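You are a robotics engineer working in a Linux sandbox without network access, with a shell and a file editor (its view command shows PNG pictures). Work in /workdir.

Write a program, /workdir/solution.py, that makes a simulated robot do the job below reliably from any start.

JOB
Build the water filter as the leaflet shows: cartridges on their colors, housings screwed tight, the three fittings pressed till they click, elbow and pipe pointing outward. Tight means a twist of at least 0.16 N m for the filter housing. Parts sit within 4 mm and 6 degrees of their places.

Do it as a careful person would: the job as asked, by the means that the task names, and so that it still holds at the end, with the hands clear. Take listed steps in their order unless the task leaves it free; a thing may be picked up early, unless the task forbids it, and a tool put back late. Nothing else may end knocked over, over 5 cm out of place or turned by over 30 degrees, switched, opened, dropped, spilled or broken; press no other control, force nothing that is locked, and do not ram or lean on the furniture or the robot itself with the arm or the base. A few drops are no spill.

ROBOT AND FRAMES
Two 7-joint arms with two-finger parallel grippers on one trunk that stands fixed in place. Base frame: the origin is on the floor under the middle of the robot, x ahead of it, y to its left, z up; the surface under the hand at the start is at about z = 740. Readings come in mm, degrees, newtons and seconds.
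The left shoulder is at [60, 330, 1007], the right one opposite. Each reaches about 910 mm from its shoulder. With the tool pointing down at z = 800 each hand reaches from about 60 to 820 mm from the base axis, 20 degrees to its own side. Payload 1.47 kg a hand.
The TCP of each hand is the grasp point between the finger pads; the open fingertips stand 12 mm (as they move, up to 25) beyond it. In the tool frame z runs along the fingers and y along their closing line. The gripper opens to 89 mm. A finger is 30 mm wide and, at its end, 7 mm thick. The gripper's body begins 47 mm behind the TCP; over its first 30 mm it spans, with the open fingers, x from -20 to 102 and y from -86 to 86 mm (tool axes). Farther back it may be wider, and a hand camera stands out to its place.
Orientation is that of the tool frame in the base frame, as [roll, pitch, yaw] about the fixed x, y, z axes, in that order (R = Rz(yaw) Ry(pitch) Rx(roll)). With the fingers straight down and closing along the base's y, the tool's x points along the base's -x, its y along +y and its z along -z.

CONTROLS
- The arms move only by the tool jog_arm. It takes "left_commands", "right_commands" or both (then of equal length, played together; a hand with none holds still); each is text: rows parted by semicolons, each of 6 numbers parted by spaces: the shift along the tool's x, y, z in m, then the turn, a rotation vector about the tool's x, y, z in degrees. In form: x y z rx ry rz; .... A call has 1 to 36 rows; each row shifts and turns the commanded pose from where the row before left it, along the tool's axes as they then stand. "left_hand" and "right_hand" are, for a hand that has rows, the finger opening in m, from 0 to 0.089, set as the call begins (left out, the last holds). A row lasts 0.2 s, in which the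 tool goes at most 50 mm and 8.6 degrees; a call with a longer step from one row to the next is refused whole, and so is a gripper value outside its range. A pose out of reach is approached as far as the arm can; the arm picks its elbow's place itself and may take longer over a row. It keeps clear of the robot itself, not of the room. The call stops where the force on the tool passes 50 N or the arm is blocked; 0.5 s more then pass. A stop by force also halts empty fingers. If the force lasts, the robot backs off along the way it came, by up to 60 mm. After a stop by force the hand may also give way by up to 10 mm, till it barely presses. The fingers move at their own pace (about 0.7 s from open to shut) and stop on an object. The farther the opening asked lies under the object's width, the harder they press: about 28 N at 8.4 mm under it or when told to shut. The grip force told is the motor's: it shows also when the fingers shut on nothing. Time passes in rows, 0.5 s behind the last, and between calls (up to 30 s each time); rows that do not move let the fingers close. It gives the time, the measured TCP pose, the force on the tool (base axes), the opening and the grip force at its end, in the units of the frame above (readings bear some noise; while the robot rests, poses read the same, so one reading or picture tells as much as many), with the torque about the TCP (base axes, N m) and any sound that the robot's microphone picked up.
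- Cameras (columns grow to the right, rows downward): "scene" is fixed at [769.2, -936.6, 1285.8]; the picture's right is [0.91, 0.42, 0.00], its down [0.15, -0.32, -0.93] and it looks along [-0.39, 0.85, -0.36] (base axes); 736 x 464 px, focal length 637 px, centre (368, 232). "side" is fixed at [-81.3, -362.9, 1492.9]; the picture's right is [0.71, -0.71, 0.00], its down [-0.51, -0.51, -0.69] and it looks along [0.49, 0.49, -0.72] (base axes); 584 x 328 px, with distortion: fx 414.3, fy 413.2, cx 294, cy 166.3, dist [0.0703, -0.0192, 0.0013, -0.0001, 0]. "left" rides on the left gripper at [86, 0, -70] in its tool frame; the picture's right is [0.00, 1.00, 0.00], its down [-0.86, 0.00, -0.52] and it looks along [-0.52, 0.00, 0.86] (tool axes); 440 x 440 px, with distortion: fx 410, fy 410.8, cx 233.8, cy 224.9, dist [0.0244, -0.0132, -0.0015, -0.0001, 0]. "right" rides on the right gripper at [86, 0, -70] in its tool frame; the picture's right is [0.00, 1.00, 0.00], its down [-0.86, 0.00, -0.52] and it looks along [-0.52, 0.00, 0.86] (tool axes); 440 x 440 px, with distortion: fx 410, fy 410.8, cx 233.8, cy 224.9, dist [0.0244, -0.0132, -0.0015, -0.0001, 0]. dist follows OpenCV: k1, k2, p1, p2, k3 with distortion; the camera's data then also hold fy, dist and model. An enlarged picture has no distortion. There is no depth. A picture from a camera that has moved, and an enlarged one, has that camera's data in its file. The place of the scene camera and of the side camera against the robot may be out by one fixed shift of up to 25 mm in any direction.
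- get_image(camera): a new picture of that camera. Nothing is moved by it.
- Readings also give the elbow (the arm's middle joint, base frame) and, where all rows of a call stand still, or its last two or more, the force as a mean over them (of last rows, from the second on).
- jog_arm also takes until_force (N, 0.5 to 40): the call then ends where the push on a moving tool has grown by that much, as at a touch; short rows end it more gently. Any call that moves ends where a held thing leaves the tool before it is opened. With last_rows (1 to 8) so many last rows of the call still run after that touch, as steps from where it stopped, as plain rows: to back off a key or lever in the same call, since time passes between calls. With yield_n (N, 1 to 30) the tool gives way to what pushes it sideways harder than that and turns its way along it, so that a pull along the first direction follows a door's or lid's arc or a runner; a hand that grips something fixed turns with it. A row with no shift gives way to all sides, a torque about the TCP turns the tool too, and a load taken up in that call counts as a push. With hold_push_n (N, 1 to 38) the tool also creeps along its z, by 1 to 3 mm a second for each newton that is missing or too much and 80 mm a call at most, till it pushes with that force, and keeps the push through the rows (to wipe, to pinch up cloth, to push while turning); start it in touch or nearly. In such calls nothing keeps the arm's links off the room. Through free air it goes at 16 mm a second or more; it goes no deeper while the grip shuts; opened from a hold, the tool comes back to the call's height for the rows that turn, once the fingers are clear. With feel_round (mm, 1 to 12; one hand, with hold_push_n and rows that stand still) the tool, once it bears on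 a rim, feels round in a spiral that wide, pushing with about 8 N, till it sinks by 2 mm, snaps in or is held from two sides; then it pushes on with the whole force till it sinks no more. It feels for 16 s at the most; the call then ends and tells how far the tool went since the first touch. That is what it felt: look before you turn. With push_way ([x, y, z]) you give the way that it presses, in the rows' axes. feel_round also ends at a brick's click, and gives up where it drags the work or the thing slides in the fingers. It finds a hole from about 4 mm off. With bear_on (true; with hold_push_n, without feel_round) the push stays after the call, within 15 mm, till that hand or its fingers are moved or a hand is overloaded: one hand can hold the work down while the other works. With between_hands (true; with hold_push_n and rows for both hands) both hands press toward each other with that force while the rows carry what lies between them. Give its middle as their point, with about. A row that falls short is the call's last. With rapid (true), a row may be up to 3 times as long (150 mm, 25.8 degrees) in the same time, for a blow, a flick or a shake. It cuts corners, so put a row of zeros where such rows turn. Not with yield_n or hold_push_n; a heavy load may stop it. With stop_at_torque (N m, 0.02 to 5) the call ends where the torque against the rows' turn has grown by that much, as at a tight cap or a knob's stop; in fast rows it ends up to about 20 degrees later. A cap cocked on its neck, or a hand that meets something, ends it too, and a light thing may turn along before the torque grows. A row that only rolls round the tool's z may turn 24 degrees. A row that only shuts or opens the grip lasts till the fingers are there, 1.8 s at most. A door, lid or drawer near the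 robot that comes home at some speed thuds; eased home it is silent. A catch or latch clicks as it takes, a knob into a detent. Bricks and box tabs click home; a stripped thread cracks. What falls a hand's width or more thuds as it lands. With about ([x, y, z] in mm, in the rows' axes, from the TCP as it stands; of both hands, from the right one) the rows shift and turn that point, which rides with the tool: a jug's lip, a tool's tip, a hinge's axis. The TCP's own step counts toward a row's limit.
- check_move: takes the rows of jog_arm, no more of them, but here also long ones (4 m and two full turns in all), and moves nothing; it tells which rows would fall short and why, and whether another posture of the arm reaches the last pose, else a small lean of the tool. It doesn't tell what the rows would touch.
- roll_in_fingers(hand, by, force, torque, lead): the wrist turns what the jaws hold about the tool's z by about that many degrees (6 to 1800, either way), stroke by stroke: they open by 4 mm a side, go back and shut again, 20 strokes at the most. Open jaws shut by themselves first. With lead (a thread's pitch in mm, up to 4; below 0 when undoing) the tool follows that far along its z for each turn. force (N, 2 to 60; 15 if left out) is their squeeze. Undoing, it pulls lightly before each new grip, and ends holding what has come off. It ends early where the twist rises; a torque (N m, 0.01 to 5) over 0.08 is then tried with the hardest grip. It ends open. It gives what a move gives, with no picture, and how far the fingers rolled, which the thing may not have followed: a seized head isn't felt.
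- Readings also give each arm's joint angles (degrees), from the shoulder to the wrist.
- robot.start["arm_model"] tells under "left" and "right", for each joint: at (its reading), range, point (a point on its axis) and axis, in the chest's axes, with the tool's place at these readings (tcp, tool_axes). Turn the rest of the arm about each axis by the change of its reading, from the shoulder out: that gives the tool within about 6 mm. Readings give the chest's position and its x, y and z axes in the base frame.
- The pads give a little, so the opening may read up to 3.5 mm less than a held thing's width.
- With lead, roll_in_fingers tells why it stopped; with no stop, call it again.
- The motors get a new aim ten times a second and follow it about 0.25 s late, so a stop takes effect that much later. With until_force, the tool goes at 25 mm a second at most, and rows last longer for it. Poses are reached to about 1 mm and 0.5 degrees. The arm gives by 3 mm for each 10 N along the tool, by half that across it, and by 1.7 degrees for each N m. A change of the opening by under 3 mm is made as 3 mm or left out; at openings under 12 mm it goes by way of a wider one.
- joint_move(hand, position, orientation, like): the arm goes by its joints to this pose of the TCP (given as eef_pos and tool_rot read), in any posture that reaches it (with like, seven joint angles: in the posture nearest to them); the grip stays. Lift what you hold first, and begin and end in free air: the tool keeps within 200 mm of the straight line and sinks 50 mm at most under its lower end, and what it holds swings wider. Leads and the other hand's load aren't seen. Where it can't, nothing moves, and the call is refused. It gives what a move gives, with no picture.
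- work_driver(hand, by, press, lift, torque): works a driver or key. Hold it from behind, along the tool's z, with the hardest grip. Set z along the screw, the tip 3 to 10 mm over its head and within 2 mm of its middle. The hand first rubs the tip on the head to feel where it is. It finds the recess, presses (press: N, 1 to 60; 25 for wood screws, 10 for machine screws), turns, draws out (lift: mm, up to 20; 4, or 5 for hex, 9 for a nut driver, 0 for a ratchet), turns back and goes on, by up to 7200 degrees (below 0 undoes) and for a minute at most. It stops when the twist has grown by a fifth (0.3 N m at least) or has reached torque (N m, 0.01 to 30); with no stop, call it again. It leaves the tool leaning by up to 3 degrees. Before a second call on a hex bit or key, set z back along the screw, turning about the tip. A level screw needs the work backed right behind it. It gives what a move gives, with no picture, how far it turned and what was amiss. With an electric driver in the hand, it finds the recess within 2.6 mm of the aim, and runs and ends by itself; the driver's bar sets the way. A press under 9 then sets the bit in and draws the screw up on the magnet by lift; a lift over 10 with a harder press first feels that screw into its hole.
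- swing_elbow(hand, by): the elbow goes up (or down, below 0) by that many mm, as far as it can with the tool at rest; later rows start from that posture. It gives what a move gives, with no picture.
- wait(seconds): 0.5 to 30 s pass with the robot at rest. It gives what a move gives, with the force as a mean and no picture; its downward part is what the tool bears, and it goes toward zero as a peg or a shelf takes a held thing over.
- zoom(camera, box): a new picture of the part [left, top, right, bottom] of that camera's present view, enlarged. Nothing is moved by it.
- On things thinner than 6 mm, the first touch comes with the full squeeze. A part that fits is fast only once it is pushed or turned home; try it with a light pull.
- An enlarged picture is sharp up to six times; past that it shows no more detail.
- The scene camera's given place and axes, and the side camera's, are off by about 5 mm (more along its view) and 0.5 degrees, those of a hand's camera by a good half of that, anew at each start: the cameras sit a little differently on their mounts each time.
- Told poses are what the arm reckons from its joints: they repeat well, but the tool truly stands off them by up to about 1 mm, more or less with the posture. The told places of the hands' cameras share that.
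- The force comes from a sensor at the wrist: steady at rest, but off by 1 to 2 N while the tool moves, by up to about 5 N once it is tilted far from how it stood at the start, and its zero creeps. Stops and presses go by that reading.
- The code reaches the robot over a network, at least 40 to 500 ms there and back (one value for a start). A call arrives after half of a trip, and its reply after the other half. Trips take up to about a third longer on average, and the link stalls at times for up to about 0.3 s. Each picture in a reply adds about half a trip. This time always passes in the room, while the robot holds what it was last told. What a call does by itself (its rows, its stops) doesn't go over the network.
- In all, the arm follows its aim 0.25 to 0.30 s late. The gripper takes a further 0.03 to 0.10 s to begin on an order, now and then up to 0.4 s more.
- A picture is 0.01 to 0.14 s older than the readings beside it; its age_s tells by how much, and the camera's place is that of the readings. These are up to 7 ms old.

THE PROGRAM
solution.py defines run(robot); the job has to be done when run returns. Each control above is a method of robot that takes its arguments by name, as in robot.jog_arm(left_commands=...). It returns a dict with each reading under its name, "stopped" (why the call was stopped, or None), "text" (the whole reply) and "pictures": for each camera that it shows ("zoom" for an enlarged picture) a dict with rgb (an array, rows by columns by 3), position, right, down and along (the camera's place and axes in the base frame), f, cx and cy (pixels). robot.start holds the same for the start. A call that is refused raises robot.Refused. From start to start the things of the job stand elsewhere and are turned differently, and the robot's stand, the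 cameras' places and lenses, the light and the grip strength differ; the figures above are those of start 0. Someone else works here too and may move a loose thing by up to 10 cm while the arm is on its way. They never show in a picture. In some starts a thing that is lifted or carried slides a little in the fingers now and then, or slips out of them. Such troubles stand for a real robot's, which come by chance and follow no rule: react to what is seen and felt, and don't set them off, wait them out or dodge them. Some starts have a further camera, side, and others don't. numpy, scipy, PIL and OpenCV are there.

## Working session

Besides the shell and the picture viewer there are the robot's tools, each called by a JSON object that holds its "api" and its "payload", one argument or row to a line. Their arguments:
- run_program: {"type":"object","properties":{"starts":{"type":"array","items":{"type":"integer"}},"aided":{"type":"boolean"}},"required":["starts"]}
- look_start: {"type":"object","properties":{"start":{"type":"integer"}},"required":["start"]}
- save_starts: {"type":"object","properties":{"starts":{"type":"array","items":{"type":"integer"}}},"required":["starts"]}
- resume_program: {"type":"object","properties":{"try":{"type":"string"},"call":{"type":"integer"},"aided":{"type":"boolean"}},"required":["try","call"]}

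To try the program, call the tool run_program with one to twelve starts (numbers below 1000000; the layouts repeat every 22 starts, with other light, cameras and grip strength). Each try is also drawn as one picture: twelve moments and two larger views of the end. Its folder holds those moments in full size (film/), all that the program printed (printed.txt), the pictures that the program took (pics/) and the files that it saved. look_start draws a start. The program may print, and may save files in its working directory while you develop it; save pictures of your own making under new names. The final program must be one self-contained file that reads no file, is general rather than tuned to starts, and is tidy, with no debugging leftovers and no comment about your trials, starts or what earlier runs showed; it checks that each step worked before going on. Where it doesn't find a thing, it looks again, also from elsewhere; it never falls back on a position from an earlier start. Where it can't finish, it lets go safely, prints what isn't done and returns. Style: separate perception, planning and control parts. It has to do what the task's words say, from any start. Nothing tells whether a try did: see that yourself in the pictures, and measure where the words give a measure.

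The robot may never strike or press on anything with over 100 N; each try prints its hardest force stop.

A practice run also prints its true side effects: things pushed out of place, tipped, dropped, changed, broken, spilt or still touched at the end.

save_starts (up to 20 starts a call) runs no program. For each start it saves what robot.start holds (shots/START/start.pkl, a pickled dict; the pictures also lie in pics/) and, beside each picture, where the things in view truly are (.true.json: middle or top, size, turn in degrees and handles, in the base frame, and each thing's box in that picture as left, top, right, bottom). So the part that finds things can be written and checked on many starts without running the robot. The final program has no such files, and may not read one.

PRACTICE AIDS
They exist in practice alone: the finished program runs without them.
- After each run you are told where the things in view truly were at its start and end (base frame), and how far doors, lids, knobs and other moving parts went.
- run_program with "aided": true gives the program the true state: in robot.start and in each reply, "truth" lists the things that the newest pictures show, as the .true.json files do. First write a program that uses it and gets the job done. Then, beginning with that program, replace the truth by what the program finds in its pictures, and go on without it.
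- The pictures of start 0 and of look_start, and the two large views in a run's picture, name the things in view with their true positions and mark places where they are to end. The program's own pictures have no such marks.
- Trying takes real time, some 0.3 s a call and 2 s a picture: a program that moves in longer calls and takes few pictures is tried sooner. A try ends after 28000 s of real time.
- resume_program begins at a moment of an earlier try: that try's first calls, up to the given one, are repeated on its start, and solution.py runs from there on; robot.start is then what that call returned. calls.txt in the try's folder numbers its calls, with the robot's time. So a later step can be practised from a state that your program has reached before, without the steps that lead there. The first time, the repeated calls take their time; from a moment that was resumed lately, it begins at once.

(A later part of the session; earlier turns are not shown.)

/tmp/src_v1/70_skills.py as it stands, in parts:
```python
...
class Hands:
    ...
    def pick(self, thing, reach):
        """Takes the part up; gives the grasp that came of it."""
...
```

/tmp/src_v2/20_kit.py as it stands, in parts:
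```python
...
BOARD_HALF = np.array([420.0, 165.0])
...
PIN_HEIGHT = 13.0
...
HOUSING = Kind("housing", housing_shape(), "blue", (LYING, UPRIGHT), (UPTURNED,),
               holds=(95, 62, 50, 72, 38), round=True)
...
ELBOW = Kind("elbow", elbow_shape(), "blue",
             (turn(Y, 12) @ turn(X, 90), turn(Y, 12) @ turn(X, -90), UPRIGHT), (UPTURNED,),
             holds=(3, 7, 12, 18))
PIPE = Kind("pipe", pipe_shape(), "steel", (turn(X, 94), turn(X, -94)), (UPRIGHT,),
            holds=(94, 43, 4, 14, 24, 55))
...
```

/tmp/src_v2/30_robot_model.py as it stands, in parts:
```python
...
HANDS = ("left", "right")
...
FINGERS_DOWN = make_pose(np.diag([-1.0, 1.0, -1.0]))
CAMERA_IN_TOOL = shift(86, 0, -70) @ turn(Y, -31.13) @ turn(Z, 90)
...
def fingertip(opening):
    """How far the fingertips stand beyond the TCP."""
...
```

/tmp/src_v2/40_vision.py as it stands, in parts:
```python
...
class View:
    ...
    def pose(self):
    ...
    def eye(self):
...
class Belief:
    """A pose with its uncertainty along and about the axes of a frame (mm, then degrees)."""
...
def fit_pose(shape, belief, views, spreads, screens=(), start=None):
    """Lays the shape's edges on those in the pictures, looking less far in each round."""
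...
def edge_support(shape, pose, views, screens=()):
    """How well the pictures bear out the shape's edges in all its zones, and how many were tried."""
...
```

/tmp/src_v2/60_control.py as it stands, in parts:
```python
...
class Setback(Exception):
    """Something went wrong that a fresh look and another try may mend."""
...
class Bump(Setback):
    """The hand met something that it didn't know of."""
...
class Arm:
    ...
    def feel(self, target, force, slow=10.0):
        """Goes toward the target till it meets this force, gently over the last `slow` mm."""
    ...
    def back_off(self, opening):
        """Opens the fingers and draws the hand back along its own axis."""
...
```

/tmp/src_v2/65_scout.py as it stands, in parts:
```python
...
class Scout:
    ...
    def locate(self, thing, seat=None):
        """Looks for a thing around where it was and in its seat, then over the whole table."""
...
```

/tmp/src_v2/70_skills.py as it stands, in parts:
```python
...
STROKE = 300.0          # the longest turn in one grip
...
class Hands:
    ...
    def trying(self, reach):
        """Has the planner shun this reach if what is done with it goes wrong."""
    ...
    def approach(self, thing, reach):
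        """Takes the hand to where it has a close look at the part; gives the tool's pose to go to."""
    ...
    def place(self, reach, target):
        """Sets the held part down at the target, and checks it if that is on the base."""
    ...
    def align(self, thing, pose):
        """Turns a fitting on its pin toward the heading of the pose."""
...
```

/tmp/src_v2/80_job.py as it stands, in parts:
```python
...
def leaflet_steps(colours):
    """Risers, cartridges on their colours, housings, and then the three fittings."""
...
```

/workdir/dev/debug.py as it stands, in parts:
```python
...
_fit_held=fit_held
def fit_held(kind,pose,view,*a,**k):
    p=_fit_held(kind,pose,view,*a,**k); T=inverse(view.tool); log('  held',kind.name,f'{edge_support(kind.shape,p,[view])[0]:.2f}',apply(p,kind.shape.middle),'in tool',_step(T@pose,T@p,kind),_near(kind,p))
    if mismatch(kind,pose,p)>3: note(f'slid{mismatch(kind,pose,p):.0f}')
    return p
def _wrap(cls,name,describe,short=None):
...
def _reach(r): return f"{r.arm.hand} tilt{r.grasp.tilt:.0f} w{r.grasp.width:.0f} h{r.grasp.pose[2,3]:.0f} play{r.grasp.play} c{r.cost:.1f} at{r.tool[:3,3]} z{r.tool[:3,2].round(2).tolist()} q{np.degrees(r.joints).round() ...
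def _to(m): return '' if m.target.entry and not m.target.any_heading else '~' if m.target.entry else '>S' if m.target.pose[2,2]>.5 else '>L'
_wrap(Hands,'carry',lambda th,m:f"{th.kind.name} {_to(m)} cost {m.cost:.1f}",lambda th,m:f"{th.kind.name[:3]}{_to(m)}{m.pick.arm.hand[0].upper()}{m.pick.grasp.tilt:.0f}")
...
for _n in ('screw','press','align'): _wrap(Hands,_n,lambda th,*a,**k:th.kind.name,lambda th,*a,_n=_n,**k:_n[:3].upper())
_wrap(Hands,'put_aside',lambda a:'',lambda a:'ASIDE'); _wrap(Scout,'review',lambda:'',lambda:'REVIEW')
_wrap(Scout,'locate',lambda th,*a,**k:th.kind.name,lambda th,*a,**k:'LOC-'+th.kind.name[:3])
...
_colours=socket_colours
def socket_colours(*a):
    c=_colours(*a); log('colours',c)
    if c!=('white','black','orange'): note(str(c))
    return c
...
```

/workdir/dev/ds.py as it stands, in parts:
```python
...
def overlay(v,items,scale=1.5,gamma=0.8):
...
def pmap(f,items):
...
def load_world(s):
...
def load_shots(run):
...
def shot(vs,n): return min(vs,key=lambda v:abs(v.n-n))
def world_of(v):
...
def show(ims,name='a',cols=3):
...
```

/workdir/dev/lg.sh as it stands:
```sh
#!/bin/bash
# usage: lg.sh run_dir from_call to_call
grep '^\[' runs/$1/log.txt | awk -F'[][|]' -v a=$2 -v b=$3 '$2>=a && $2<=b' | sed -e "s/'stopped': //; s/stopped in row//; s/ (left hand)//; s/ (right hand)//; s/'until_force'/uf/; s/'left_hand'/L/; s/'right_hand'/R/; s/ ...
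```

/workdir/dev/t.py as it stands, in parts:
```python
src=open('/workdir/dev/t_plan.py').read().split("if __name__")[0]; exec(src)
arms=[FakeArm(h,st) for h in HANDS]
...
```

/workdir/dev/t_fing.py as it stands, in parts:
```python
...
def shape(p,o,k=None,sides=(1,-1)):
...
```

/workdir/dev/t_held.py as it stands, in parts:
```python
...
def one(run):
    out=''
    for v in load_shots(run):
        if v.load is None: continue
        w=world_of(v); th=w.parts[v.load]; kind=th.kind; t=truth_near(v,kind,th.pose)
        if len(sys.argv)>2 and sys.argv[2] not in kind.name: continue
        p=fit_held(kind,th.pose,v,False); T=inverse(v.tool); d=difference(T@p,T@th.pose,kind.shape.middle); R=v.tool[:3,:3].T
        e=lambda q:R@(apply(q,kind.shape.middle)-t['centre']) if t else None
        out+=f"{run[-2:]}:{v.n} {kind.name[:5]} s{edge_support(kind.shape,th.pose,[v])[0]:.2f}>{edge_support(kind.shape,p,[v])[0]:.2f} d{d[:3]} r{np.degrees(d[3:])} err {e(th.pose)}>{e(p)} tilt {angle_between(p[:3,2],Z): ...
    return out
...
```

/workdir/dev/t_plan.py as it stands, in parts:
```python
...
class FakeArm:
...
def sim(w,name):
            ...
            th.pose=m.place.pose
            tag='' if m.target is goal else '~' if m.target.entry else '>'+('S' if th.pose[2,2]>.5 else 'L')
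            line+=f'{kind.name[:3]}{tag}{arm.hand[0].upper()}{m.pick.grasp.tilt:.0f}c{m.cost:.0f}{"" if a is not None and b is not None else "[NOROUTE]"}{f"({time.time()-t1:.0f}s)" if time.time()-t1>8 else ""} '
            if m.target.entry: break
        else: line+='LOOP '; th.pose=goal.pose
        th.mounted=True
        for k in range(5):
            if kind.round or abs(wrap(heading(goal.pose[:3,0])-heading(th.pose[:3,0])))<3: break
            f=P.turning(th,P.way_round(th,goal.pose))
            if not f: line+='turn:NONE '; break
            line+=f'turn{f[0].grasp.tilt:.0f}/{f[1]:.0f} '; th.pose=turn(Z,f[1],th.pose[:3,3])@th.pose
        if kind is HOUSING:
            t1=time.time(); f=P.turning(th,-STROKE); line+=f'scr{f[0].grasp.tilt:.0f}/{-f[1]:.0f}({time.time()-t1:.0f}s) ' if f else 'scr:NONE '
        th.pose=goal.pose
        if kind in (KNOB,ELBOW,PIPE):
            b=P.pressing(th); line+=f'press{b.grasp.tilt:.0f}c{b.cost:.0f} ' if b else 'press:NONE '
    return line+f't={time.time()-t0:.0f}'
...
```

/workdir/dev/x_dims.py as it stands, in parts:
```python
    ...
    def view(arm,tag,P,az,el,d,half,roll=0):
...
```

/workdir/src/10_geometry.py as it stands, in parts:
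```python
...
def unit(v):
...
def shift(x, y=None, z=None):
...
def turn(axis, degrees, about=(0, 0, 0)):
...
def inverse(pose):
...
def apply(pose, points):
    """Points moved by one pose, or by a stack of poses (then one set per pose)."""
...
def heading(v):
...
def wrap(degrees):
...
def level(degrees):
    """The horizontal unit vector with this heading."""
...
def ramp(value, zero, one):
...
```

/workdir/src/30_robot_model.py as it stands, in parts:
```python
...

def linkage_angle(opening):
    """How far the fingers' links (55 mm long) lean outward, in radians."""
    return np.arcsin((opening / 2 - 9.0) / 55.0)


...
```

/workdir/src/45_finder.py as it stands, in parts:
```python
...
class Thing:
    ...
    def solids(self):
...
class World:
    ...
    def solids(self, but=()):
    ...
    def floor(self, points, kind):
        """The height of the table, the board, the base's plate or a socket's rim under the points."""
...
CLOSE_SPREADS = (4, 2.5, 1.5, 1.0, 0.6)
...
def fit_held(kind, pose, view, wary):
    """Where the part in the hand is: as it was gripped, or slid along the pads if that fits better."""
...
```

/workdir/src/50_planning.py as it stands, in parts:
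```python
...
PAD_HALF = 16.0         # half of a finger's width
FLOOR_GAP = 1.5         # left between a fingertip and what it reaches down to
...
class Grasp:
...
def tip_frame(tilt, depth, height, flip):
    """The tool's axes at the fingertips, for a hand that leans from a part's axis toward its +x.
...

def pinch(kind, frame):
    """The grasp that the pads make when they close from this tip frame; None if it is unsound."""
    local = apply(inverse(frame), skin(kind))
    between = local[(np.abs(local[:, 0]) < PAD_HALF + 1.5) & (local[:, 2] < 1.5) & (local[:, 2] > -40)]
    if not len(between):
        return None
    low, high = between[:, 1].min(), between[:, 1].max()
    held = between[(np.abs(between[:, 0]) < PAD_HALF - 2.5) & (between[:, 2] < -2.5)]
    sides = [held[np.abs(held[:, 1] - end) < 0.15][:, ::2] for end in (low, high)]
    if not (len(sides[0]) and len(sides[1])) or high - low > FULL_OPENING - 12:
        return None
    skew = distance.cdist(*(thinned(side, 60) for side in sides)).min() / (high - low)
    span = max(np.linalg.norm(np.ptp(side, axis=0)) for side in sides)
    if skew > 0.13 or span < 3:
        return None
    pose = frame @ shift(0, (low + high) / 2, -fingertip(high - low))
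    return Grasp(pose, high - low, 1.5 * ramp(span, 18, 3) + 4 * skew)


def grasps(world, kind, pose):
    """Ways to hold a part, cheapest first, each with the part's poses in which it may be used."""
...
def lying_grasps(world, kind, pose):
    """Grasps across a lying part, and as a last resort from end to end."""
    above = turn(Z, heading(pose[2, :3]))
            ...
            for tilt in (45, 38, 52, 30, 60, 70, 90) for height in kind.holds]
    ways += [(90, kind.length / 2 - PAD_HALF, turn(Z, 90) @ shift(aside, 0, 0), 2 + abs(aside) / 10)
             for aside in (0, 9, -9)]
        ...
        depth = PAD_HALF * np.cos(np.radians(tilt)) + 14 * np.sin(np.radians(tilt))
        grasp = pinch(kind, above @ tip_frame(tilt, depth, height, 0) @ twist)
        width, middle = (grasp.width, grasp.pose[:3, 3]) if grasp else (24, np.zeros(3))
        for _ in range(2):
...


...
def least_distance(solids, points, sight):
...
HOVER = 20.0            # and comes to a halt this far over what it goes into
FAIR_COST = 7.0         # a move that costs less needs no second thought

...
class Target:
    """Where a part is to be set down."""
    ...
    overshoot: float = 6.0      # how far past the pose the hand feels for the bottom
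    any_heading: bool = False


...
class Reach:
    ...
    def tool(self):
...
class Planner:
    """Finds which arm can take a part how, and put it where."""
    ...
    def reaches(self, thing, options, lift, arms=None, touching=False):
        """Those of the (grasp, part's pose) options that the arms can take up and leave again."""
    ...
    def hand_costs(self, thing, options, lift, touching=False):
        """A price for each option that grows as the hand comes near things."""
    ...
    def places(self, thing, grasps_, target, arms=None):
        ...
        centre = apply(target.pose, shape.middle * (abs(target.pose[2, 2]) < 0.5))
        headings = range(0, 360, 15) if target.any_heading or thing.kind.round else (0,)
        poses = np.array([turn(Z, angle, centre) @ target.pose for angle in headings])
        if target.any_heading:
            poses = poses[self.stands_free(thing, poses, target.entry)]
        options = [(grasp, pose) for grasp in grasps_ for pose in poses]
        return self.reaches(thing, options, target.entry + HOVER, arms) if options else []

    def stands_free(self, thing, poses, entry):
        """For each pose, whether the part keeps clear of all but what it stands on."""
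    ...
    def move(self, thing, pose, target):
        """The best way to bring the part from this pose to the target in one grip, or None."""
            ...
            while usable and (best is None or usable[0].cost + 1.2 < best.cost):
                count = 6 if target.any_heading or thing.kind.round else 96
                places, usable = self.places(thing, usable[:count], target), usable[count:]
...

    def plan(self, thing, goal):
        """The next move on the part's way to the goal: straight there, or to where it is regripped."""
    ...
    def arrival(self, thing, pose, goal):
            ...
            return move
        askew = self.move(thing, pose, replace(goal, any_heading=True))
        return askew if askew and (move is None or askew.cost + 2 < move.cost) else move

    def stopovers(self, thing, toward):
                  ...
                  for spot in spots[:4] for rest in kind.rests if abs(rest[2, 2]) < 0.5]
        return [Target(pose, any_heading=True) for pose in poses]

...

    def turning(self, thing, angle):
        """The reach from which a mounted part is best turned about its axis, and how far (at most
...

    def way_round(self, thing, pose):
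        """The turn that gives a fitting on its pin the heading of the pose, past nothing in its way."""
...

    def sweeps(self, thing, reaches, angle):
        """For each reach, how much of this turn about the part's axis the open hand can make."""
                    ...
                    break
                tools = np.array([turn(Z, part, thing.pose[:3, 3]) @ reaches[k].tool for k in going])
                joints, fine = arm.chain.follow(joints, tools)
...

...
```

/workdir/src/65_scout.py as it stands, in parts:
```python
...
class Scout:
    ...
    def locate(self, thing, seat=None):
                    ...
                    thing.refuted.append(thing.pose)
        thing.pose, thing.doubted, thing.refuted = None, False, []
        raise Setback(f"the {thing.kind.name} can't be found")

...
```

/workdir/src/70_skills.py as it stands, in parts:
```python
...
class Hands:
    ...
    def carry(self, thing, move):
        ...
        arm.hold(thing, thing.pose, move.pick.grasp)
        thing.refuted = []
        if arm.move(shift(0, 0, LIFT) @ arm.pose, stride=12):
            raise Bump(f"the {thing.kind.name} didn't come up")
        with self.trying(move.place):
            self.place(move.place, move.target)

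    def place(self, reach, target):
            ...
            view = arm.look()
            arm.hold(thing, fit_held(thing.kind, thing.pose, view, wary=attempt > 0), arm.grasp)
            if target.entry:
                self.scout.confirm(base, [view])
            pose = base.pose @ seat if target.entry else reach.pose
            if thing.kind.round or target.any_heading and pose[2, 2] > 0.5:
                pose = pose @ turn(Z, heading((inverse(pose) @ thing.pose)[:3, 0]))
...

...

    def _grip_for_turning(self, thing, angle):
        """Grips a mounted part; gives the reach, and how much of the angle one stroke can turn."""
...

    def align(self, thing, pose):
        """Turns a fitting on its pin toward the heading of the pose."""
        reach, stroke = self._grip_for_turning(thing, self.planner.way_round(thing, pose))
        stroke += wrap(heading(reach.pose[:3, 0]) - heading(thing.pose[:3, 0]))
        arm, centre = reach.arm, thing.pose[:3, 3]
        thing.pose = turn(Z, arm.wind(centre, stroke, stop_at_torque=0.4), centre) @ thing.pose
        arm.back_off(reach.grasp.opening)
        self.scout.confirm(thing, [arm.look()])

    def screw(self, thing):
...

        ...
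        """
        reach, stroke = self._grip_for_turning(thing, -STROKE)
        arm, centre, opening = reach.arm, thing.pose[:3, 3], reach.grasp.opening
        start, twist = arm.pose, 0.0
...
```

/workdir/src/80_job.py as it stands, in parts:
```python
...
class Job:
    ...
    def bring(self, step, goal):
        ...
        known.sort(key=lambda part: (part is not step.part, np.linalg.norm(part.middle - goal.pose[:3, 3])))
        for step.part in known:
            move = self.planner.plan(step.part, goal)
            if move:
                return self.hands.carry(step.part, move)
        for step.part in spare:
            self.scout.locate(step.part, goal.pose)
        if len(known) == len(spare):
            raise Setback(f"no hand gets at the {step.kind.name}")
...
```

```bash
cd /workdir && cat > /tmp/a.py <<'E'
exec(open('/workdir/dev/ds.py').read())
vs=load_shots('014_start2'); ims=[]
for n in (52,81):
    v=shot(vs,n); w=world_of(v); th=w.parts[v.load]
    p=fit_held(th.kind,th.pose,v,False)
    ims+=[overlay(v,[],2.2)[150:750,350:700],overlay(v,[(th.kind.shape,th.pose)],2.2)[150:750,350:700],overlay(v,[(th.kind.shape,p)],2.2)[150:750,350:700]]
    print([ (t['name'],t['centre'],t['tilt']) for t in v.truth if 'riser' in t['name']], v.tool[:3,3], th.middle)
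show(ims[:5],cols=5)
E
python3 /tmp/a.py; bash dev/lg.sh 014_start2 40 56 200
```

```text
[('riser tube', [595.0, -200.0, 786.0], 0), ('riser tube', [525.0, -200.0, 786.0], 0), ('riser tube', [480.0, 93.0, 850.0], 0)] [480.   93.2 881. ] [480.3  94.  850.7]
[('riser tube', [595.0, -200.0, 786.0], 0), ('riser tube', [482.0, 5.0, 848.0], 0), ('riser tube', [481.0, 93.0, 802.0], 0)] [482.    4.7 880.1] [482.5   4.7 848.9]
[40|91] . jog_ {R: 0.028} [600.6 -392.8 1032.3] F [0.4 0.1 -0.2] M [0.01, 0.01, 0.03] o 27.6 {}
[43|94] track riser 0.53 [455.5 -199.8 786. ] d[-0. -0.5 0. ] r[0. 0. 3.4] true[455.0, -200.0, 786.0] tilt0 yaw-90.0
[44|96] . jog_ {} [455.2 -199.3 866.9] F [0.1 0.2 -0.1] M [-0.02, 0.02, 0.02] o 27.6 {}
[46|100] . jog_ {uf: 5} [455.6 -199.6 816.4] F [0.3 0.2 0.1] M [-0.01, 0.05, 0.02] o 27.6 {}
[47|102] . jog_ {R: 0.0} [455.6 -199.6 816.3] F [0.2 0.2 -0.1] M [-0.01, 0.03, 0.02] o 14.0 {}
[48|103] . jog_ {} [455.3 -199.7 860.9] F [-0.1 0.1 -0.2] M [0.0, -0.03, 0.0] o 14.0 {}
[48|103] PLACE right tilt0 w14 h65 play7.0 c0.0 at[480.2 93.3 833. ] z[0.0, -0.0, -1.0] q[45 32 0 95 0 53 45]
[52|107] held riser 0.71 [476. 93.2 849.3] in tool d[-4.3 0.8 1.4] r[-0. -2.9 -0.2] true[480.0, 93.0, 850.0] tilt0 yaw-104.0
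[52|107] track base 0.69 [454.8 5.7 774.5] d[0.6 0.3 0. ] r[0. 0. -0.1] true[455.0, 5.0, 774.0] tilt0 yaw-90.0
[52|107] _LOWER 
[53|108] . jog_ {} [483.7 94.1 876.5] F [-0.1 -0.1 0.1] M [0.02, -0.02, 0.02] o 14.0 {}
[55|114] . jog_ {uf: 6} [483.7 94.3 848.3] F [0. 0. 0.3] M [0.0, 0.0, 0.01] o 14.0 {" 17: TOUCH on the row's line, as far along as the tool got"}
[56|115] lowered False missing 14.3
```

View /workdir/view/a.png

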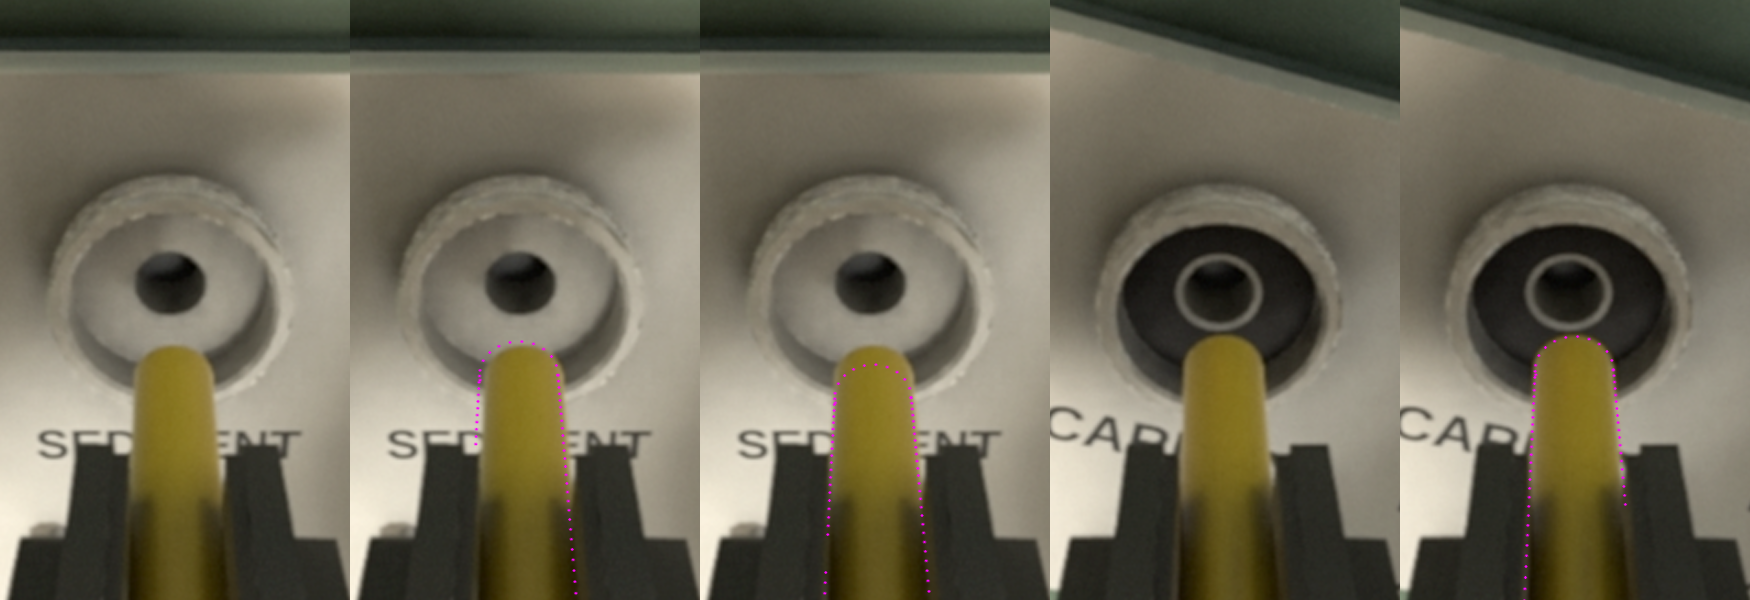

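```bash
cd /workdir && cat > dev/ed.py <<'E'
def sub(f,a,b,c=1):
    f='/workdir/src/'+[n for n in __import__('os').listdir('/workdir/src') if n.startswith(f)][0] if len(f)==2 else f
    s=open(f).read(); assert s.count(a)==c,(f,a,s.count(a)); open(f,'w').write(s.replace(a,b))
def cut(f,a,b,new):
    "replace from a up to (not including) b"
    f='/workdir/src/'+[n for n in __import__('os').listdir('/workdir/src') if n.startswith(f)][0] if len(f)==2 else f
    s=open(f).read(); assert s.count(a)==1,(f,a,s.count(a)); i=s.index(a); j=s.index(b,i+1) if b else len(s); open(f,'w').write(s[:i]+new+s[j:])
E
python3 - <<'E'
import sys; sys.path.insert(0,'/workdir/dev'); from ed import *
sub('30','''def linkage_angle(opening):''','''def in_sight(tool, point):
    """Whether the hand's camera has the point well within its picture."""
    *across, depth = apply(inverse(tool @ CAMERA_IN_TOOL), point)
    return np.abs(across).max() < 0.47 * depth


def linkage_angle(opening):''')
cut('45','def fit_held(','def socket_colours','''def fit_held(kind, pose, view):
    """Where the part in the hand is: as it was gripped, or slid or swung if that fits clearly better."""
    closing, grip = view.tool[:3, 1], view.tool[:3, 3]
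    down = unit(closing * closing[2] - Z)
    axes = np.c_[np.cross(closing, down), closing, down]
    cases = [(0.0, (0.7, 0.6, 0.4, 0.6, 1.5, 3), pose)]
    cases += [(0.04, (0.7, 0.6, 8, 0.6, 1.5, 3), shift(way * down) @ pose) for way in (-5, 2, 7, 13)]
    cases += [(0.09, (1.5, 0.6, 4, 0.6, 15, 3), turn(closing, angle, grip) @ pose)
              for angle in (4, -4, 12, -12, 25, -25)]
    fits = [(fit_pose(kind.shape, Belief(pose, sigma, axes), [view], CLOSE_SPREADS[not doubt:], start=start), doubt)
            for doubt, sigma, start in cases]
    return max(fits, key=lambda fit: edge_support(kind.shape, fit[0], [view])[0] - fit[1])[0]


''')
sub('50','''    ways += [(90, kind.length / 2 - PAD_HALF,''','''    ways += [(90, height, np.eye(4), 3) for height in np.arange(-12, kind.length - 15, 14)]
    ways += [(90, kind.length / 2 - PAD_HALF,''')
sub('50','''    return Grasp(pose, high - low, 1.5 * ramp(span, 18, 3) + 4 * skew)''','''    lever = np.linalg.norm(apply(inverse(frame), kind.shape.middle)[::2] - sides[0].mean(0))
    return Grasp(pose, high - low, 1.5 * ramp(span, 18, 3) + 4 * skew + weighed * min(0.5 * lever / span, 3))''')
sub('50','''def pinch(kind, frame):
    """The grasp that the pads make when they close from this tip frame; None if it is unsound."""''','''def pinch(kind, frame, weighed=False):
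    """The grasp that the pads make when they close from this tip frame; None if it is unsound.

    It costs more the less of the part the pads touch, and, if weighed, the farther out that hangs.
    """''')
sub('50','''        grasp = pinch(kind, above @ tip_frame(tilt, depth, height, 0) @ twist)
        if grasp:''','''        grasp = pinch(kind, above @ tip_frame(tilt, depth, height, 0) @ twist, weighed=True)
        if grasp:''')
sub('50','''        return self.reaches(thing, options, target.entry + HOVER, arms) if options else []
''','''        reaches = self.reaches(thing, options, target.entry + HOVER, arms) if options else []
        for reach in reaches if target.entry else ():
            reach.cost += 3 * (not in_sight(shift(0, 0, target.entry + HOVER) @ reach.tool, reach.pose[:3, 3]))
        return reaches
''')
sub('50','''FAIR_COST = 7.0 ''','''SHOVE = 50.0            # a hemmed-in part is pushed this far
FAIR_COST = 7.0 ''')
sub('50','''    def turning(self, thing, angle):''','''    def shoving(self, thing):
        """The reach from which shut fingers push a hemmed-in part into the open, and their way; or None."""
        points, middle, board = thing.points, thing.middle, self.world.board
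        others = self.world.solids(but=(thing, board)) + board.solids[1:]
        best = np.inf, None
        for angle in range(0, 360, 15):
            way = level(angle)
            gaps = least_distance(others, points + np.outer((0, 0.2, 0.5, 1), SHOVE * way)[:, None], 40.0)
            end = apply(inverse(board.pose), middle + SHOVE * way)
            if gaps.min() < gaps[0] - 1 or gaps[-1] < 12 or end[1] < 30 - BOARD_HALF[1]:
                continue
            frame = shift(middle) @ turn(Z, angle - 90)
            local = apply(inverse(frame), points)
            frame = frame @ shift(0, local[np.abs(local[:, 0]) < PAD_HALF + 4, 1].min() - 18, 0)
            under = apply(frame, [(x, y, 0) for x in (-20, 0, 20) for y in np.arange(-11, SHOVE + 11, 6)])
            frame[2, 3] = self.world.floor(under, thing.kind).max() + 2 * FLOOR_GAP
            if frame[2, 3] > points[:, 2].max() - 6:
                continue
            tools = [frame @ FINGERS_DOWN @ turn(Z, flip) @ shift(0, 0, -fingertip(0)) for flip in (0, 180)]
            for reach in self.reaches(thing, [(Grasp(inverse(thing.pose) @ tool, 0), thing.pose) for tool in tools], 0):
                cost = (reach.cost + self.hand_costs(thing, [(reach.grasp, shift(SHOVE * way) @ thing.pose)], 0)[0]
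                        - gaps[-1] / 10 - 2 * abs(way @ thing.pose[:3, 2]))
                best = min(best, (cost, (reach, SHOVE * way)), key=lambda entry: entry[0])
        return best[1]

    def turning(self, thing, angle):''')
sub('70','''fit_held(thing.kind, thing.pose, view, wary=attempt > 0), arm.grasp)
            if target.entry:''','''fit_held(thing.kind, thing.pose, view), arm.grasp)
            if target.entry and in_sight(view.tool, reach.pose[:3, 3]):''')
sub('70','''    def _grip_for_turning(self, thing, angle):''','''    def shove(self, thing, reach, way):
        """Pushes a part along what it rests on, slowly."""
        arm, tool = reach.arm, self.approach(thing, reach)
        with self.trying(reach):
            if arm.feel(tool, 5):
                raise Bump(f"the hand met something on its way to the {thing.kind.name}")
        arm.feel(shift(way) @ tool, 8, slow=SHOVE)
        thing.pose, thing.doubted = arm.pose @ inverse(reach.grasp.pose), True
        arm.move(shift(-6 * unit(way)) @ arm.pose)
        arm.back_off(0)

    def _grip_for_turning(self, thing, angle):''')
sub('80','''        for step.part in spare:
            self.scout.locate(step.part, goal.pose)
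''','''        for step.part in known:
            push = self.planner.shoving(step.part)
            if push:
                return self.hands.shove(step.part, *push)
        for step.part in spare:
            self.scout.locate(step.part, goal.pose)
''')
sub('65','''        thing.pose, thing.doubted, thing.refuted = None, False, []
''','''        thing.refuted = []
        if thing is not self.world.base:
            thing.pose, thing.doubted = None, False
''')
sub('/workdir/dev/debug.py',"_wrap(Hands,'put_aside'","_wrap(Hands,'shove',lambda th,r,w:f'{th.kind.name} {w}',lambda *a:'SHOVE'); _wrap(Hands,'put_aside'")
sub('/workdir/dev/t_held.py',"fit_held(kind,th.pose,v,False)","fit_held(kind,th.pose,v)")
E
python3 dev/t_held.py '014*' | sed 's/  */ /g;s/\[ /[/g' | grep 'riser\|:257\|:3[126]\|:531\|pipe'
cat > /tmp/a.py <<'E'
exec(open('/workdir/dev/t_plan.py').read().split("def sim")[0])
v=shot(load_shots('014_start1'),374); w=world_of(v); arms=[FakeArm(h,st) for h in HANDS]; P=Planner(w,arms)
th=w.parts[2]; stp=leaflet_steps(('white','black','orange'))[8]; goal=replace(stp.target,pose=w.base.pose@stp.target.pose)
t0=time.time(); m=P.plan(th,goal); print(m and (m.cost,m.pick.grasp.tilt,m.pick.grasp.pose[:3,3],m.target.pose[:3,2:].T),time.time()-t0)
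t0=time.time(); r=P.shoving(th); print(r and (r[0].tool[:3,3],r[0].cost,r[1]),th.middle,th.pose[:3,2],time.time()-t0)
E
python3 /tmp/a.py
```

```text
t1:45 riser s0.64>0.69 d[0.1 -0. 0.1] r[-0.7 -0.5 -0.1] err [-0.2 0.1 0.2]>[-0.1 0. 0.3] tilt 1/0
t1:64 riser s0.65>0.68 d[-0. 0.2 -0. ] r[-0.3 0. -0. ] err [-0.8 -1.1 0.4]>[-0.8 -0.9 0.4] tilt 0/0
t1:83 riser s0.68>0.71 d[-0.1 0.6 0. ] r[-0. -0.5 -0. ] err [-0.5 -0.6 0.2]>[-0.6 0. 0.2] tilt 1/0
t1:90 riser s0.72>0.72 d[-0.1 0.2 -0. ] r[-0. -0.1 -0. ] err [-0.2 -0.1 0.2]>[-0.3 0.1 0.2] tilt 0/0
t1:257 housi s0.33>0.70 d[1.2 -0.5 -5.7] r[-0. 5.3 0. ] err [-0.1 1.2 4.4]>[1.1 0.7 -1.3] tilt 5/5
t1:322 housi s0.71>0.73 d[0.3 -0.1 0. ] r[-0.1 -0.4 0. ] err [1. -0. -0.]>[1.3 -0.1 0. ] tilt 0/0
t2:52 riser s0.51>0.63 d[-0.4 0.3 -0.1] r[-0.2 -0.9 -0.1] err [0.3 -1. -0.7]>[-0.1 -0.7 -0.8] tilt 1/0
t2:59 riser s0.67>0.70 d[0.1 0.2 0.2] r[-0.4 -0.3 -0.1] err [-3.5 -0.7 0.6]>[-3.3 -0.6 0.8] tilt 0/3
t2:81 riser s0.65>0.68 d[0.5 0.2 0.1] r[0.4 0.2 -0. ] err [0.4 0.4 -0.9]>[0.9 0.5 -0.8] tilt 1/0
t2:101 riser s0.67>0.72 d[-0.3 0.2 -0. ] r[-0.3 -0.2 -0. ] err [0.3 -1.3 -0.3]>[0.1 -1.1 -0.3] tilt 0/0
t2:316 housi s0.26>0.62 d[6.3 0.1 2.6] r[-0.1 28. 1. ] err [-7.9 0.7 -0.8]>[-1.6 0.8 1.8] tilt 28/27
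t2:323 housi s0.35>0.73 d[4.5 0. -0.3] r[-0. 15. -0.1] err [-5.8 0.3 1.2]>[-1.2 0.4 0.9] tilt 15/15
t2:327 housi s0.18>0.19 d[0.1 -0.2 0. ] r[-0.2 0.6 0. ] err [-10.2 1. 23.4]>[-10.2 0.8 23.4] tilt 1/86
t2:363 housi s0.43>0.49 d[-0.3 -0. -0.3] r[0. 1. -0.] err [-11.5 0.9 -13.2]>[-11.8 0.9 -13.5] tilt 0/34
t2:369 housi s0.36>0.37 d[-0. -0.2 -0.1] r[-0.1 0.3 -0.1] err [-21.8 -6. -4. ]>[-21.9 -6.3 -4.1] tilt 0/51
t2:531 housi s0.49>0.75 d[0.3 -0. 0.6] r[-0. -2.8 -0. ] err [0.3 0.1 -1.5]>[0.6 0. -0.8] tilt 3/2
t2:869 pipe s0.68>0.77 d[-0.3 0.1 -0.3] r[0.3 0.5 -0.2] err [4. -2. -2.8]>[3.7 -2. -3.1] tilt 0/0
(np.float64(8.371041441186565), np.float64(89.99999999999999), array([15.5,  0. , 66. ]), array([[  0. ,   0. ,   1. ],
       [394.4, 159.9, 790.3]])) 4.190059661865234
(array([361.2, 229.5, 811.3]), np.float64(1.6895412335364015), array([43.3, 25. ,  0. ])) [405.7 255.2 791.3] [ 0.7 -0.7  0. ] 0.40346860885620117
```

```bash
cd /workdir && time python3 dev/t_plan.py
```

```text
44: risL0c1 risL0c0 risL0c0 whiL0c0 blaL0c0 oraL0c0 houL60c1 scr0/300(1s) houL52c2 scr0/300(1s) houL52c2 scr0/300(1s) knoL15c2 press20c0 elb~L45c4 turn15/-86 turn15/-19 press0c1 pip~L60c7(9s) turn0/165 press40c0 t=25
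45: risR0c1 risR0c0 risR0c0 whiL0c1 blaL0c0 oraL0c0 houL60c1 scr0/300(1s) hou>SL90c4 houL0c1 scr0/300(1s) houL60c2 scr0/300(1s) knoL15c2 press20c0 elb~L38c3 turn15/-90 turn15/-30 press0c0 pip~R52c5 turn0/190 turn0/20 press40c0 t=23
47: risR0c1 risR0c0 risR0c0 whiL0c1 blaL0c0 oraL0c0 houR52c2 scr0/300(1s) houR52c2 scr0/300(1s) houL70c5 scr0/300(1s) knoR15c2 press20c0 elb>LL90c6 elb~L70c4 turn15/-90 press0c1 pip~R70c6 turn0/210 press40c0 t=24
48: risL0c1 risL0c0 risL15c1 whiL0c0 blaL0c0 oraL0c0 houL90c7 scr0/300(1s) houL60c3 scr0/300(1s) hou>SR60c4 houL0c1 scr0/300(1s) knoL15c2 press20c0 elb~L45c3 turn30/-135 press0c0 pip~R70c5 turn0/200 turn0/10 press40c0 t=19
49: risR0c1 risR0c0 risR0c0 whiL0c1 blaL0c0 oraL0c0 houL52c1 scr0/300(1s) houL60c3 scr0/300(1s) houL52c1 scr0/300(1s) knoL15c2 press20c0 elb~L70c6 turn15/-78 turn15/-87 press0c0 pip~L70c7 turn0/210 press40c0 t=19
50: risR0c1 risR0c0 risR0c0 whiL0c1 blaL0c0 oraL0c0 houR52c2 scr0/300(1s) hou>SL70c3 houL0c1 scr0/290(1s) houL90c5 scr0/280(1s) knoR15c2 press20c0 elb~L70c5 turn15/-75 press0c0 pip~R45c4 turn0/165 press40c0 t=19
52: risL0c1 risL0c0 risL0c0 whiL0c0 blaL0c0 oraL52c2 houL60c3 scr0/300(1s) houL60c2 scr0/300(1s) houL90c6 scr0/300(1s) knoL15c2 press20c0 elb~L45c4 turn30/-105 press0c1 pip>LL90c4 pip~L60c4 turn0/135 press40c0 t=24
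53: risR0c1 risR0c0 risR0c0 whiR0c0 blaR0c0 oraL0c1 houL90c7 scr0/300(1s) houL52c3 scr0/300(1s) houR60c6 scr0/290(1s) knoR15c2 press20c0 elb~L38c4 turn30/-105 press0c1 pip~R45c4 turn0/210 press40c0 t=20
54: risR0c1 risR0c0 risR0c0 whiL0c1 blaL0c0 oraL0c0 houL60c1 scr0/300(1s) houR45c6 scr0/300(1s) houR52c1 scr0/300(1s) knoR15c2 press20c0 elb~R38c4 turn30/126 turn15/39 press0c0 pip~R45c5 turn0/210 press40c0 t=18
56: risR0c1 risR0c0 risR0c0 whiL0c1 blaL0c0 oraL0c0 houL45c1 scr0/300(1s) houL70c5 scr0/300(1s) houL52c1 scr0/300(1s) knoL15c2 press20c0 elb>LL90c5 elb~L38c4 turn15/87 turn15/48 press0c1 pip~R45c5 turn0/195 press40c0 t=28
57: risR0c1 risR0c0 risR0c0 whiL52c4 blaL0c0 oraL0c0 houR52c2 scr0/300(1s) houL45c2 scr0/300(1s) houL60c1 scr0/300(1s) knoR15c2 press20c0 elb~L70c5 turn:NONE press0c1 pip~L70c4 turn0/195 press40c0 t=22
58: risR0c1 risR0c0 risR0c0 whiL52c3 blaL0c0 oraL0c0 houL60c2 scr0/300(1s) houL52c2 scr0/300(1s) houL70c6 scr0/300(1s) knoL15c2 press20c0 elb~R45c4 turn15/-90 press0c0 pip>LR70c5(9s) pip~L60c5 turn0/120 press40c0 t=33
24: risR0c1 risR0c0 risR0c0 whiR0c0 blaR0c0 oraR0c0 houL52c2 scr0/300(1s) houL52c2 scr0/300(1s) houR60c2 scr0/270(1s) knoR15c2 press20c0 elb>LL90c6 elb~L38c4 turn15/87 turn15/48 press0c1 pip~R45c4 turn0/105 press40c0 t=25
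real	2m32.722s
user	4m49.678s
sys	0m4.766s
```

```bash
cd /workdir && cat > /tmp/a.py <<'E'
exec(open('/workdir/dev/t_plan.py').read().split("def sim")[0])
def one(s):
    w=load_world(s); arms=[FakeArm(h,st) for h in HANDS]; P=Planner(w,arms); out=f'{s} base {w.base.pose[:2,3]} {heading(w.base.pose[:3,0]):.0f}\n'
    for stp in leaflet_steps(('white','black','orange')):
        th=[p for p in w.parts if p.kind is stp.kind and not p.mounted][0]; goal=w.base.pose@stp.target.pose; th.mounted=True
        if stp.kind in (ELBOW,PIPE):
            for a in range(-165,181,15):
                th.pose=goal@turn(Z,a)
                if a==0 or not P.stands_free(th,th.pose[None],PIN_HEIGHT)[0]: out+=' .'; continue
                f=P.turning(th,P.way_round(th,goal)); out+=f' {a}:'+(f'{f[1]:.0f}' if f else 'NONE')
            out+='\n'
        th.pose=goal
    return out
for o in pmap(one,[57,58,50,47]): print(o)
E
time python3 /tmp/a.py
```

```text
57 base [583.7 -65.6] 164
 -165:NONE -150:NONE -135:39 -120:40 -105:48 -90:50 -75:38 -60:50 -45:36 -30:30 -15:15 . 15:-15 30:-30 45:-36 60:-50 75:-47 90:-70 105:-67 120:-70 135:-39 150:-40 165:-58 180:NONE
 -165:165 -150:150 -135:135 -120:120 -105:105 -90:90 -75:75 -60:60 -45:45 -30:30 -15:15 . 15:-15 30:-30 45:-45 60:-60 75:-75 . . . . 150:210 165:195 180:180

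58 base [497.8  74.6] 112
 -165:87 -150:90 -135:87 -120:80 -105:57 -90:50 -75:75 -60:60 -45:45 -30:30 -15:15 . 15:-15 30:-30 45:-45 60:-60 75:-75 90:-90 105:-86 120:-90 135:-106 150:-60 165:-78 180:-90
 -165:165 -150:150 -135:135 -120:120 -105:105 -90:90 -75:75 -60:60 -45:45 -30:30 -15:15 . 15:-15 30:-30 45:-45 60:-60 75:-75 . . . . 150:210 165:195 180:180

50 base [485.2 -53.7] 24
 -165:126 -150:90 -135:87 -120:80 -105:95 -90:50 -75:75 -60:60 -45:45 -30:30 -15:15 . 15:-15 30:-30 45:-45 60:-60 75:-75 90:-90 105:-86 120:-120 135:-116 150:-140 165:-78 180:-90
 -165:165 -150:150 -135:135 -120:120 -105:105 -90:90 -75:75 -60:60 -45:45 -30:30 -15:15 . 15:-15 30:-30 45:-45 60:-60 75:-75 . . . . 150:210 165:195 180:180

47 base [537.   30.4] -104
 -165:126 -150:120 -135:87 -120:80 -105:57 -90:50 -75:75 -60:60 -45:45 -30:30 -15:15 . 15:-15 30:-30 45:-45 60:-60 75:-75 90:-90 105:-86 120:-120 135:-135 150:-140 165:-87 180:-100
 -165:165 -150:150 -135:135 -120:120 -105:105 -90:90 -75:75 -60:60 -45:45 -30:30 -15:15 . 15:-15 30:-30 45:-45 60:-60 75:-75 . . . . 150:210 165:195 180:180

real	1m16.328s
user	2m12.265s
sys	0m0.469s
```

```bash
cd /workdir && python3 - <<'E'
import sys; sys.path.insert(0,'/workdir/dev'); from ed import *
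sub('50','''    any_heading: bool = False
''','''    headings: tuple = ()        # the turns about the vertical to choose from, if the heading is free
''')
sub('50','''SHOVE = 50.0 ''','''ANY_HEADING = tuple(range(-165, 181, 15))
SHOVE = 50.0 ''')
sub('50','''        headings = range(0, 360, 15) if target.any_heading or thing.kind.round else (0,)
''','''        headings = target.headings or (ANY_HEADING if thing.kind.round else (0,))
''')
sub('50','''        if target.any_heading:
            poses''','''        if target.headings:
            poses''')
sub('50','''count = 6 if target.any_heading or''','''count = 6 if target.headings or''')
sub('50','''Target(pose, any_heading=True)''','''Target(pose, headings=ANY_HEADING)''')
sub('50','''        askew = self.move(thing, pose, replace(goal, any_heading=True))
        return askew if askew and (move is None or askew.cost + 2 < move.cost) else move
''','''        headings = ANY_HEADING
        while len(headings) > 12:
            askew = self.move(thing, pose, replace(goal, headings=headings))
            if askew is None or move and move.cost < askew.cost + 2:
                break
            if self.aligning(thing, askew.place.pose, goal.pose):
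                return askew
            stuck = heading((inverse(goal.pose) @ askew.place.pose)[:3, 0])
            headings = tuple(angle for angle in headings if abs(wrap(angle - stuck)) > 35)
        return move
''')
cut('50','    def turning(self, thing, angle):','    def sweeps(','''    def turning(self, thing, pose, angle):
        """The reach from which a mounted part in this pose is best turned about its axis, and how
        far (at most by the angle, anticlockwise from above); None if no hand can do it."""
        widest = 2 * thing.kind.shape.solids[0].radius
        ways = [way for way in grasps(self.world, thing.kind, pose)
                if thing.kind is not HOUSING or way[0].width > 0.9 * widest]
        best = np.inf, None
        while ways and ways[0][0].cost + 1.2 < best[0]:
            count = max(1, 96 // len(ways[0][1]))
            batch, ways = ways[:count], ways[count:]
            reaches = self.reaches(thing, [(grasp, part) for grasp, parts in batch for part in parts], 0)
            for reach, free in zip(reaches, self.sweeps(thing, reaches, angle)):
                cost = reach.cost + reach.grasp.cost + 4 * (1 - free / angle)
                if abs(free) >= min(abs(angle), 25) and cost < best[0]:
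                    best = cost, (reach, free)
        return best[1]

    def aligning(self, thing, pose, goal):
        """The same for the turn that gives a fitting on its pin the goal's heading, past nothing in its way."""
        angle = wrap(heading(goal[:3, 0]) - heading(pose[:3, 0])) or 0.1
        passed = np.array([turn(Z, part, pose[:3, 3]) @ pose for part in np.linspace(0, angle, 19)])
        if abs(angle) > 45 and not self.stands_free(thing, passed, PIN_HEIGHT)[2:].all():
            angle -= 360 * np.sign(angle)
        return self.turning(thing, pose, angle)

''')
sub('50','''turn(Z, part, thing.pose[:3, 3]) @ reaches[k].tool''','''turn(Z, part, reaches[k].pose[:3, 3]) @ reaches[k].tool''')
sub('70','''target.any_heading and pose[2, 2] > 0.5''','''target.headings and pose[2, 2] > 0.5''')
cut('70','    def _grip_for_turning(','        stroke += wrap(','''    def align(self, thing, pose):
        """Turns a fitting on its pin toward the heading of the pose."""
        found = self.planner.aligning(thing, thing.pose, pose)
        if found is None:
            thing.mounted = thing.fast
            raise Setback(f"no hand gets at the {thing.kind.name} to turn it")
        reach, stroke = found
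        self.grip(thing, reach)
''')
sub('70','''        reach, stroke = self._grip_for_turning(thing, -STROKE)
''','''        found = self.planner.turning(thing, thing.pose, -STROKE)
        if found is None:
            raise Setback("no hand gets at the housing to turn it")
        reach, stroke = found
        self.grip(thing, reach)
''')
sub('/workdir/dev/debug.py','m.target.any_heading','m.target.headings')
sub('/workdir/dev/t_plan.py','P.turning(th,P.way_round(th,goal.pose))','P.aligning(th,th.pose,goal.pose)')
sub('/workdir/dev/t_plan.py','P.turning(th,-STROKE)','P.turning(th,th.pose,-STROKE)')
E
grep -n any_heading src/*.py dev/*.py; python3 dev/t_plan.py 57 53; python3 dev/lib.py dev/debug.py
```

```text
57: risR0c1 risR0c0 risR0c0 whiL52c4 blaL0c0 oraL0c0 houR52c2 scr0/300(1s) houL45c2 scr0/300(1s) houL60c1 scr0/300(1s) knoR15c2 press20c0 elb>SL70c8 elbL30c3 press0c1 pip~L70c4 turn0/195 press40c0 t=28
53: risR0c1 risR0c0 risR0c0 whiR0c0 blaR0c0 oraL0c1 houL90c7 scr0/300(1s) houL52c3 scr0/300(1s) houR60c6 scr0/290(1s) knoR15c2 press20c0 elb~L38c4 turn30/-105 press0c1 pip~R45c4 turn0/210 press40c0 t=21
2539 lines
```

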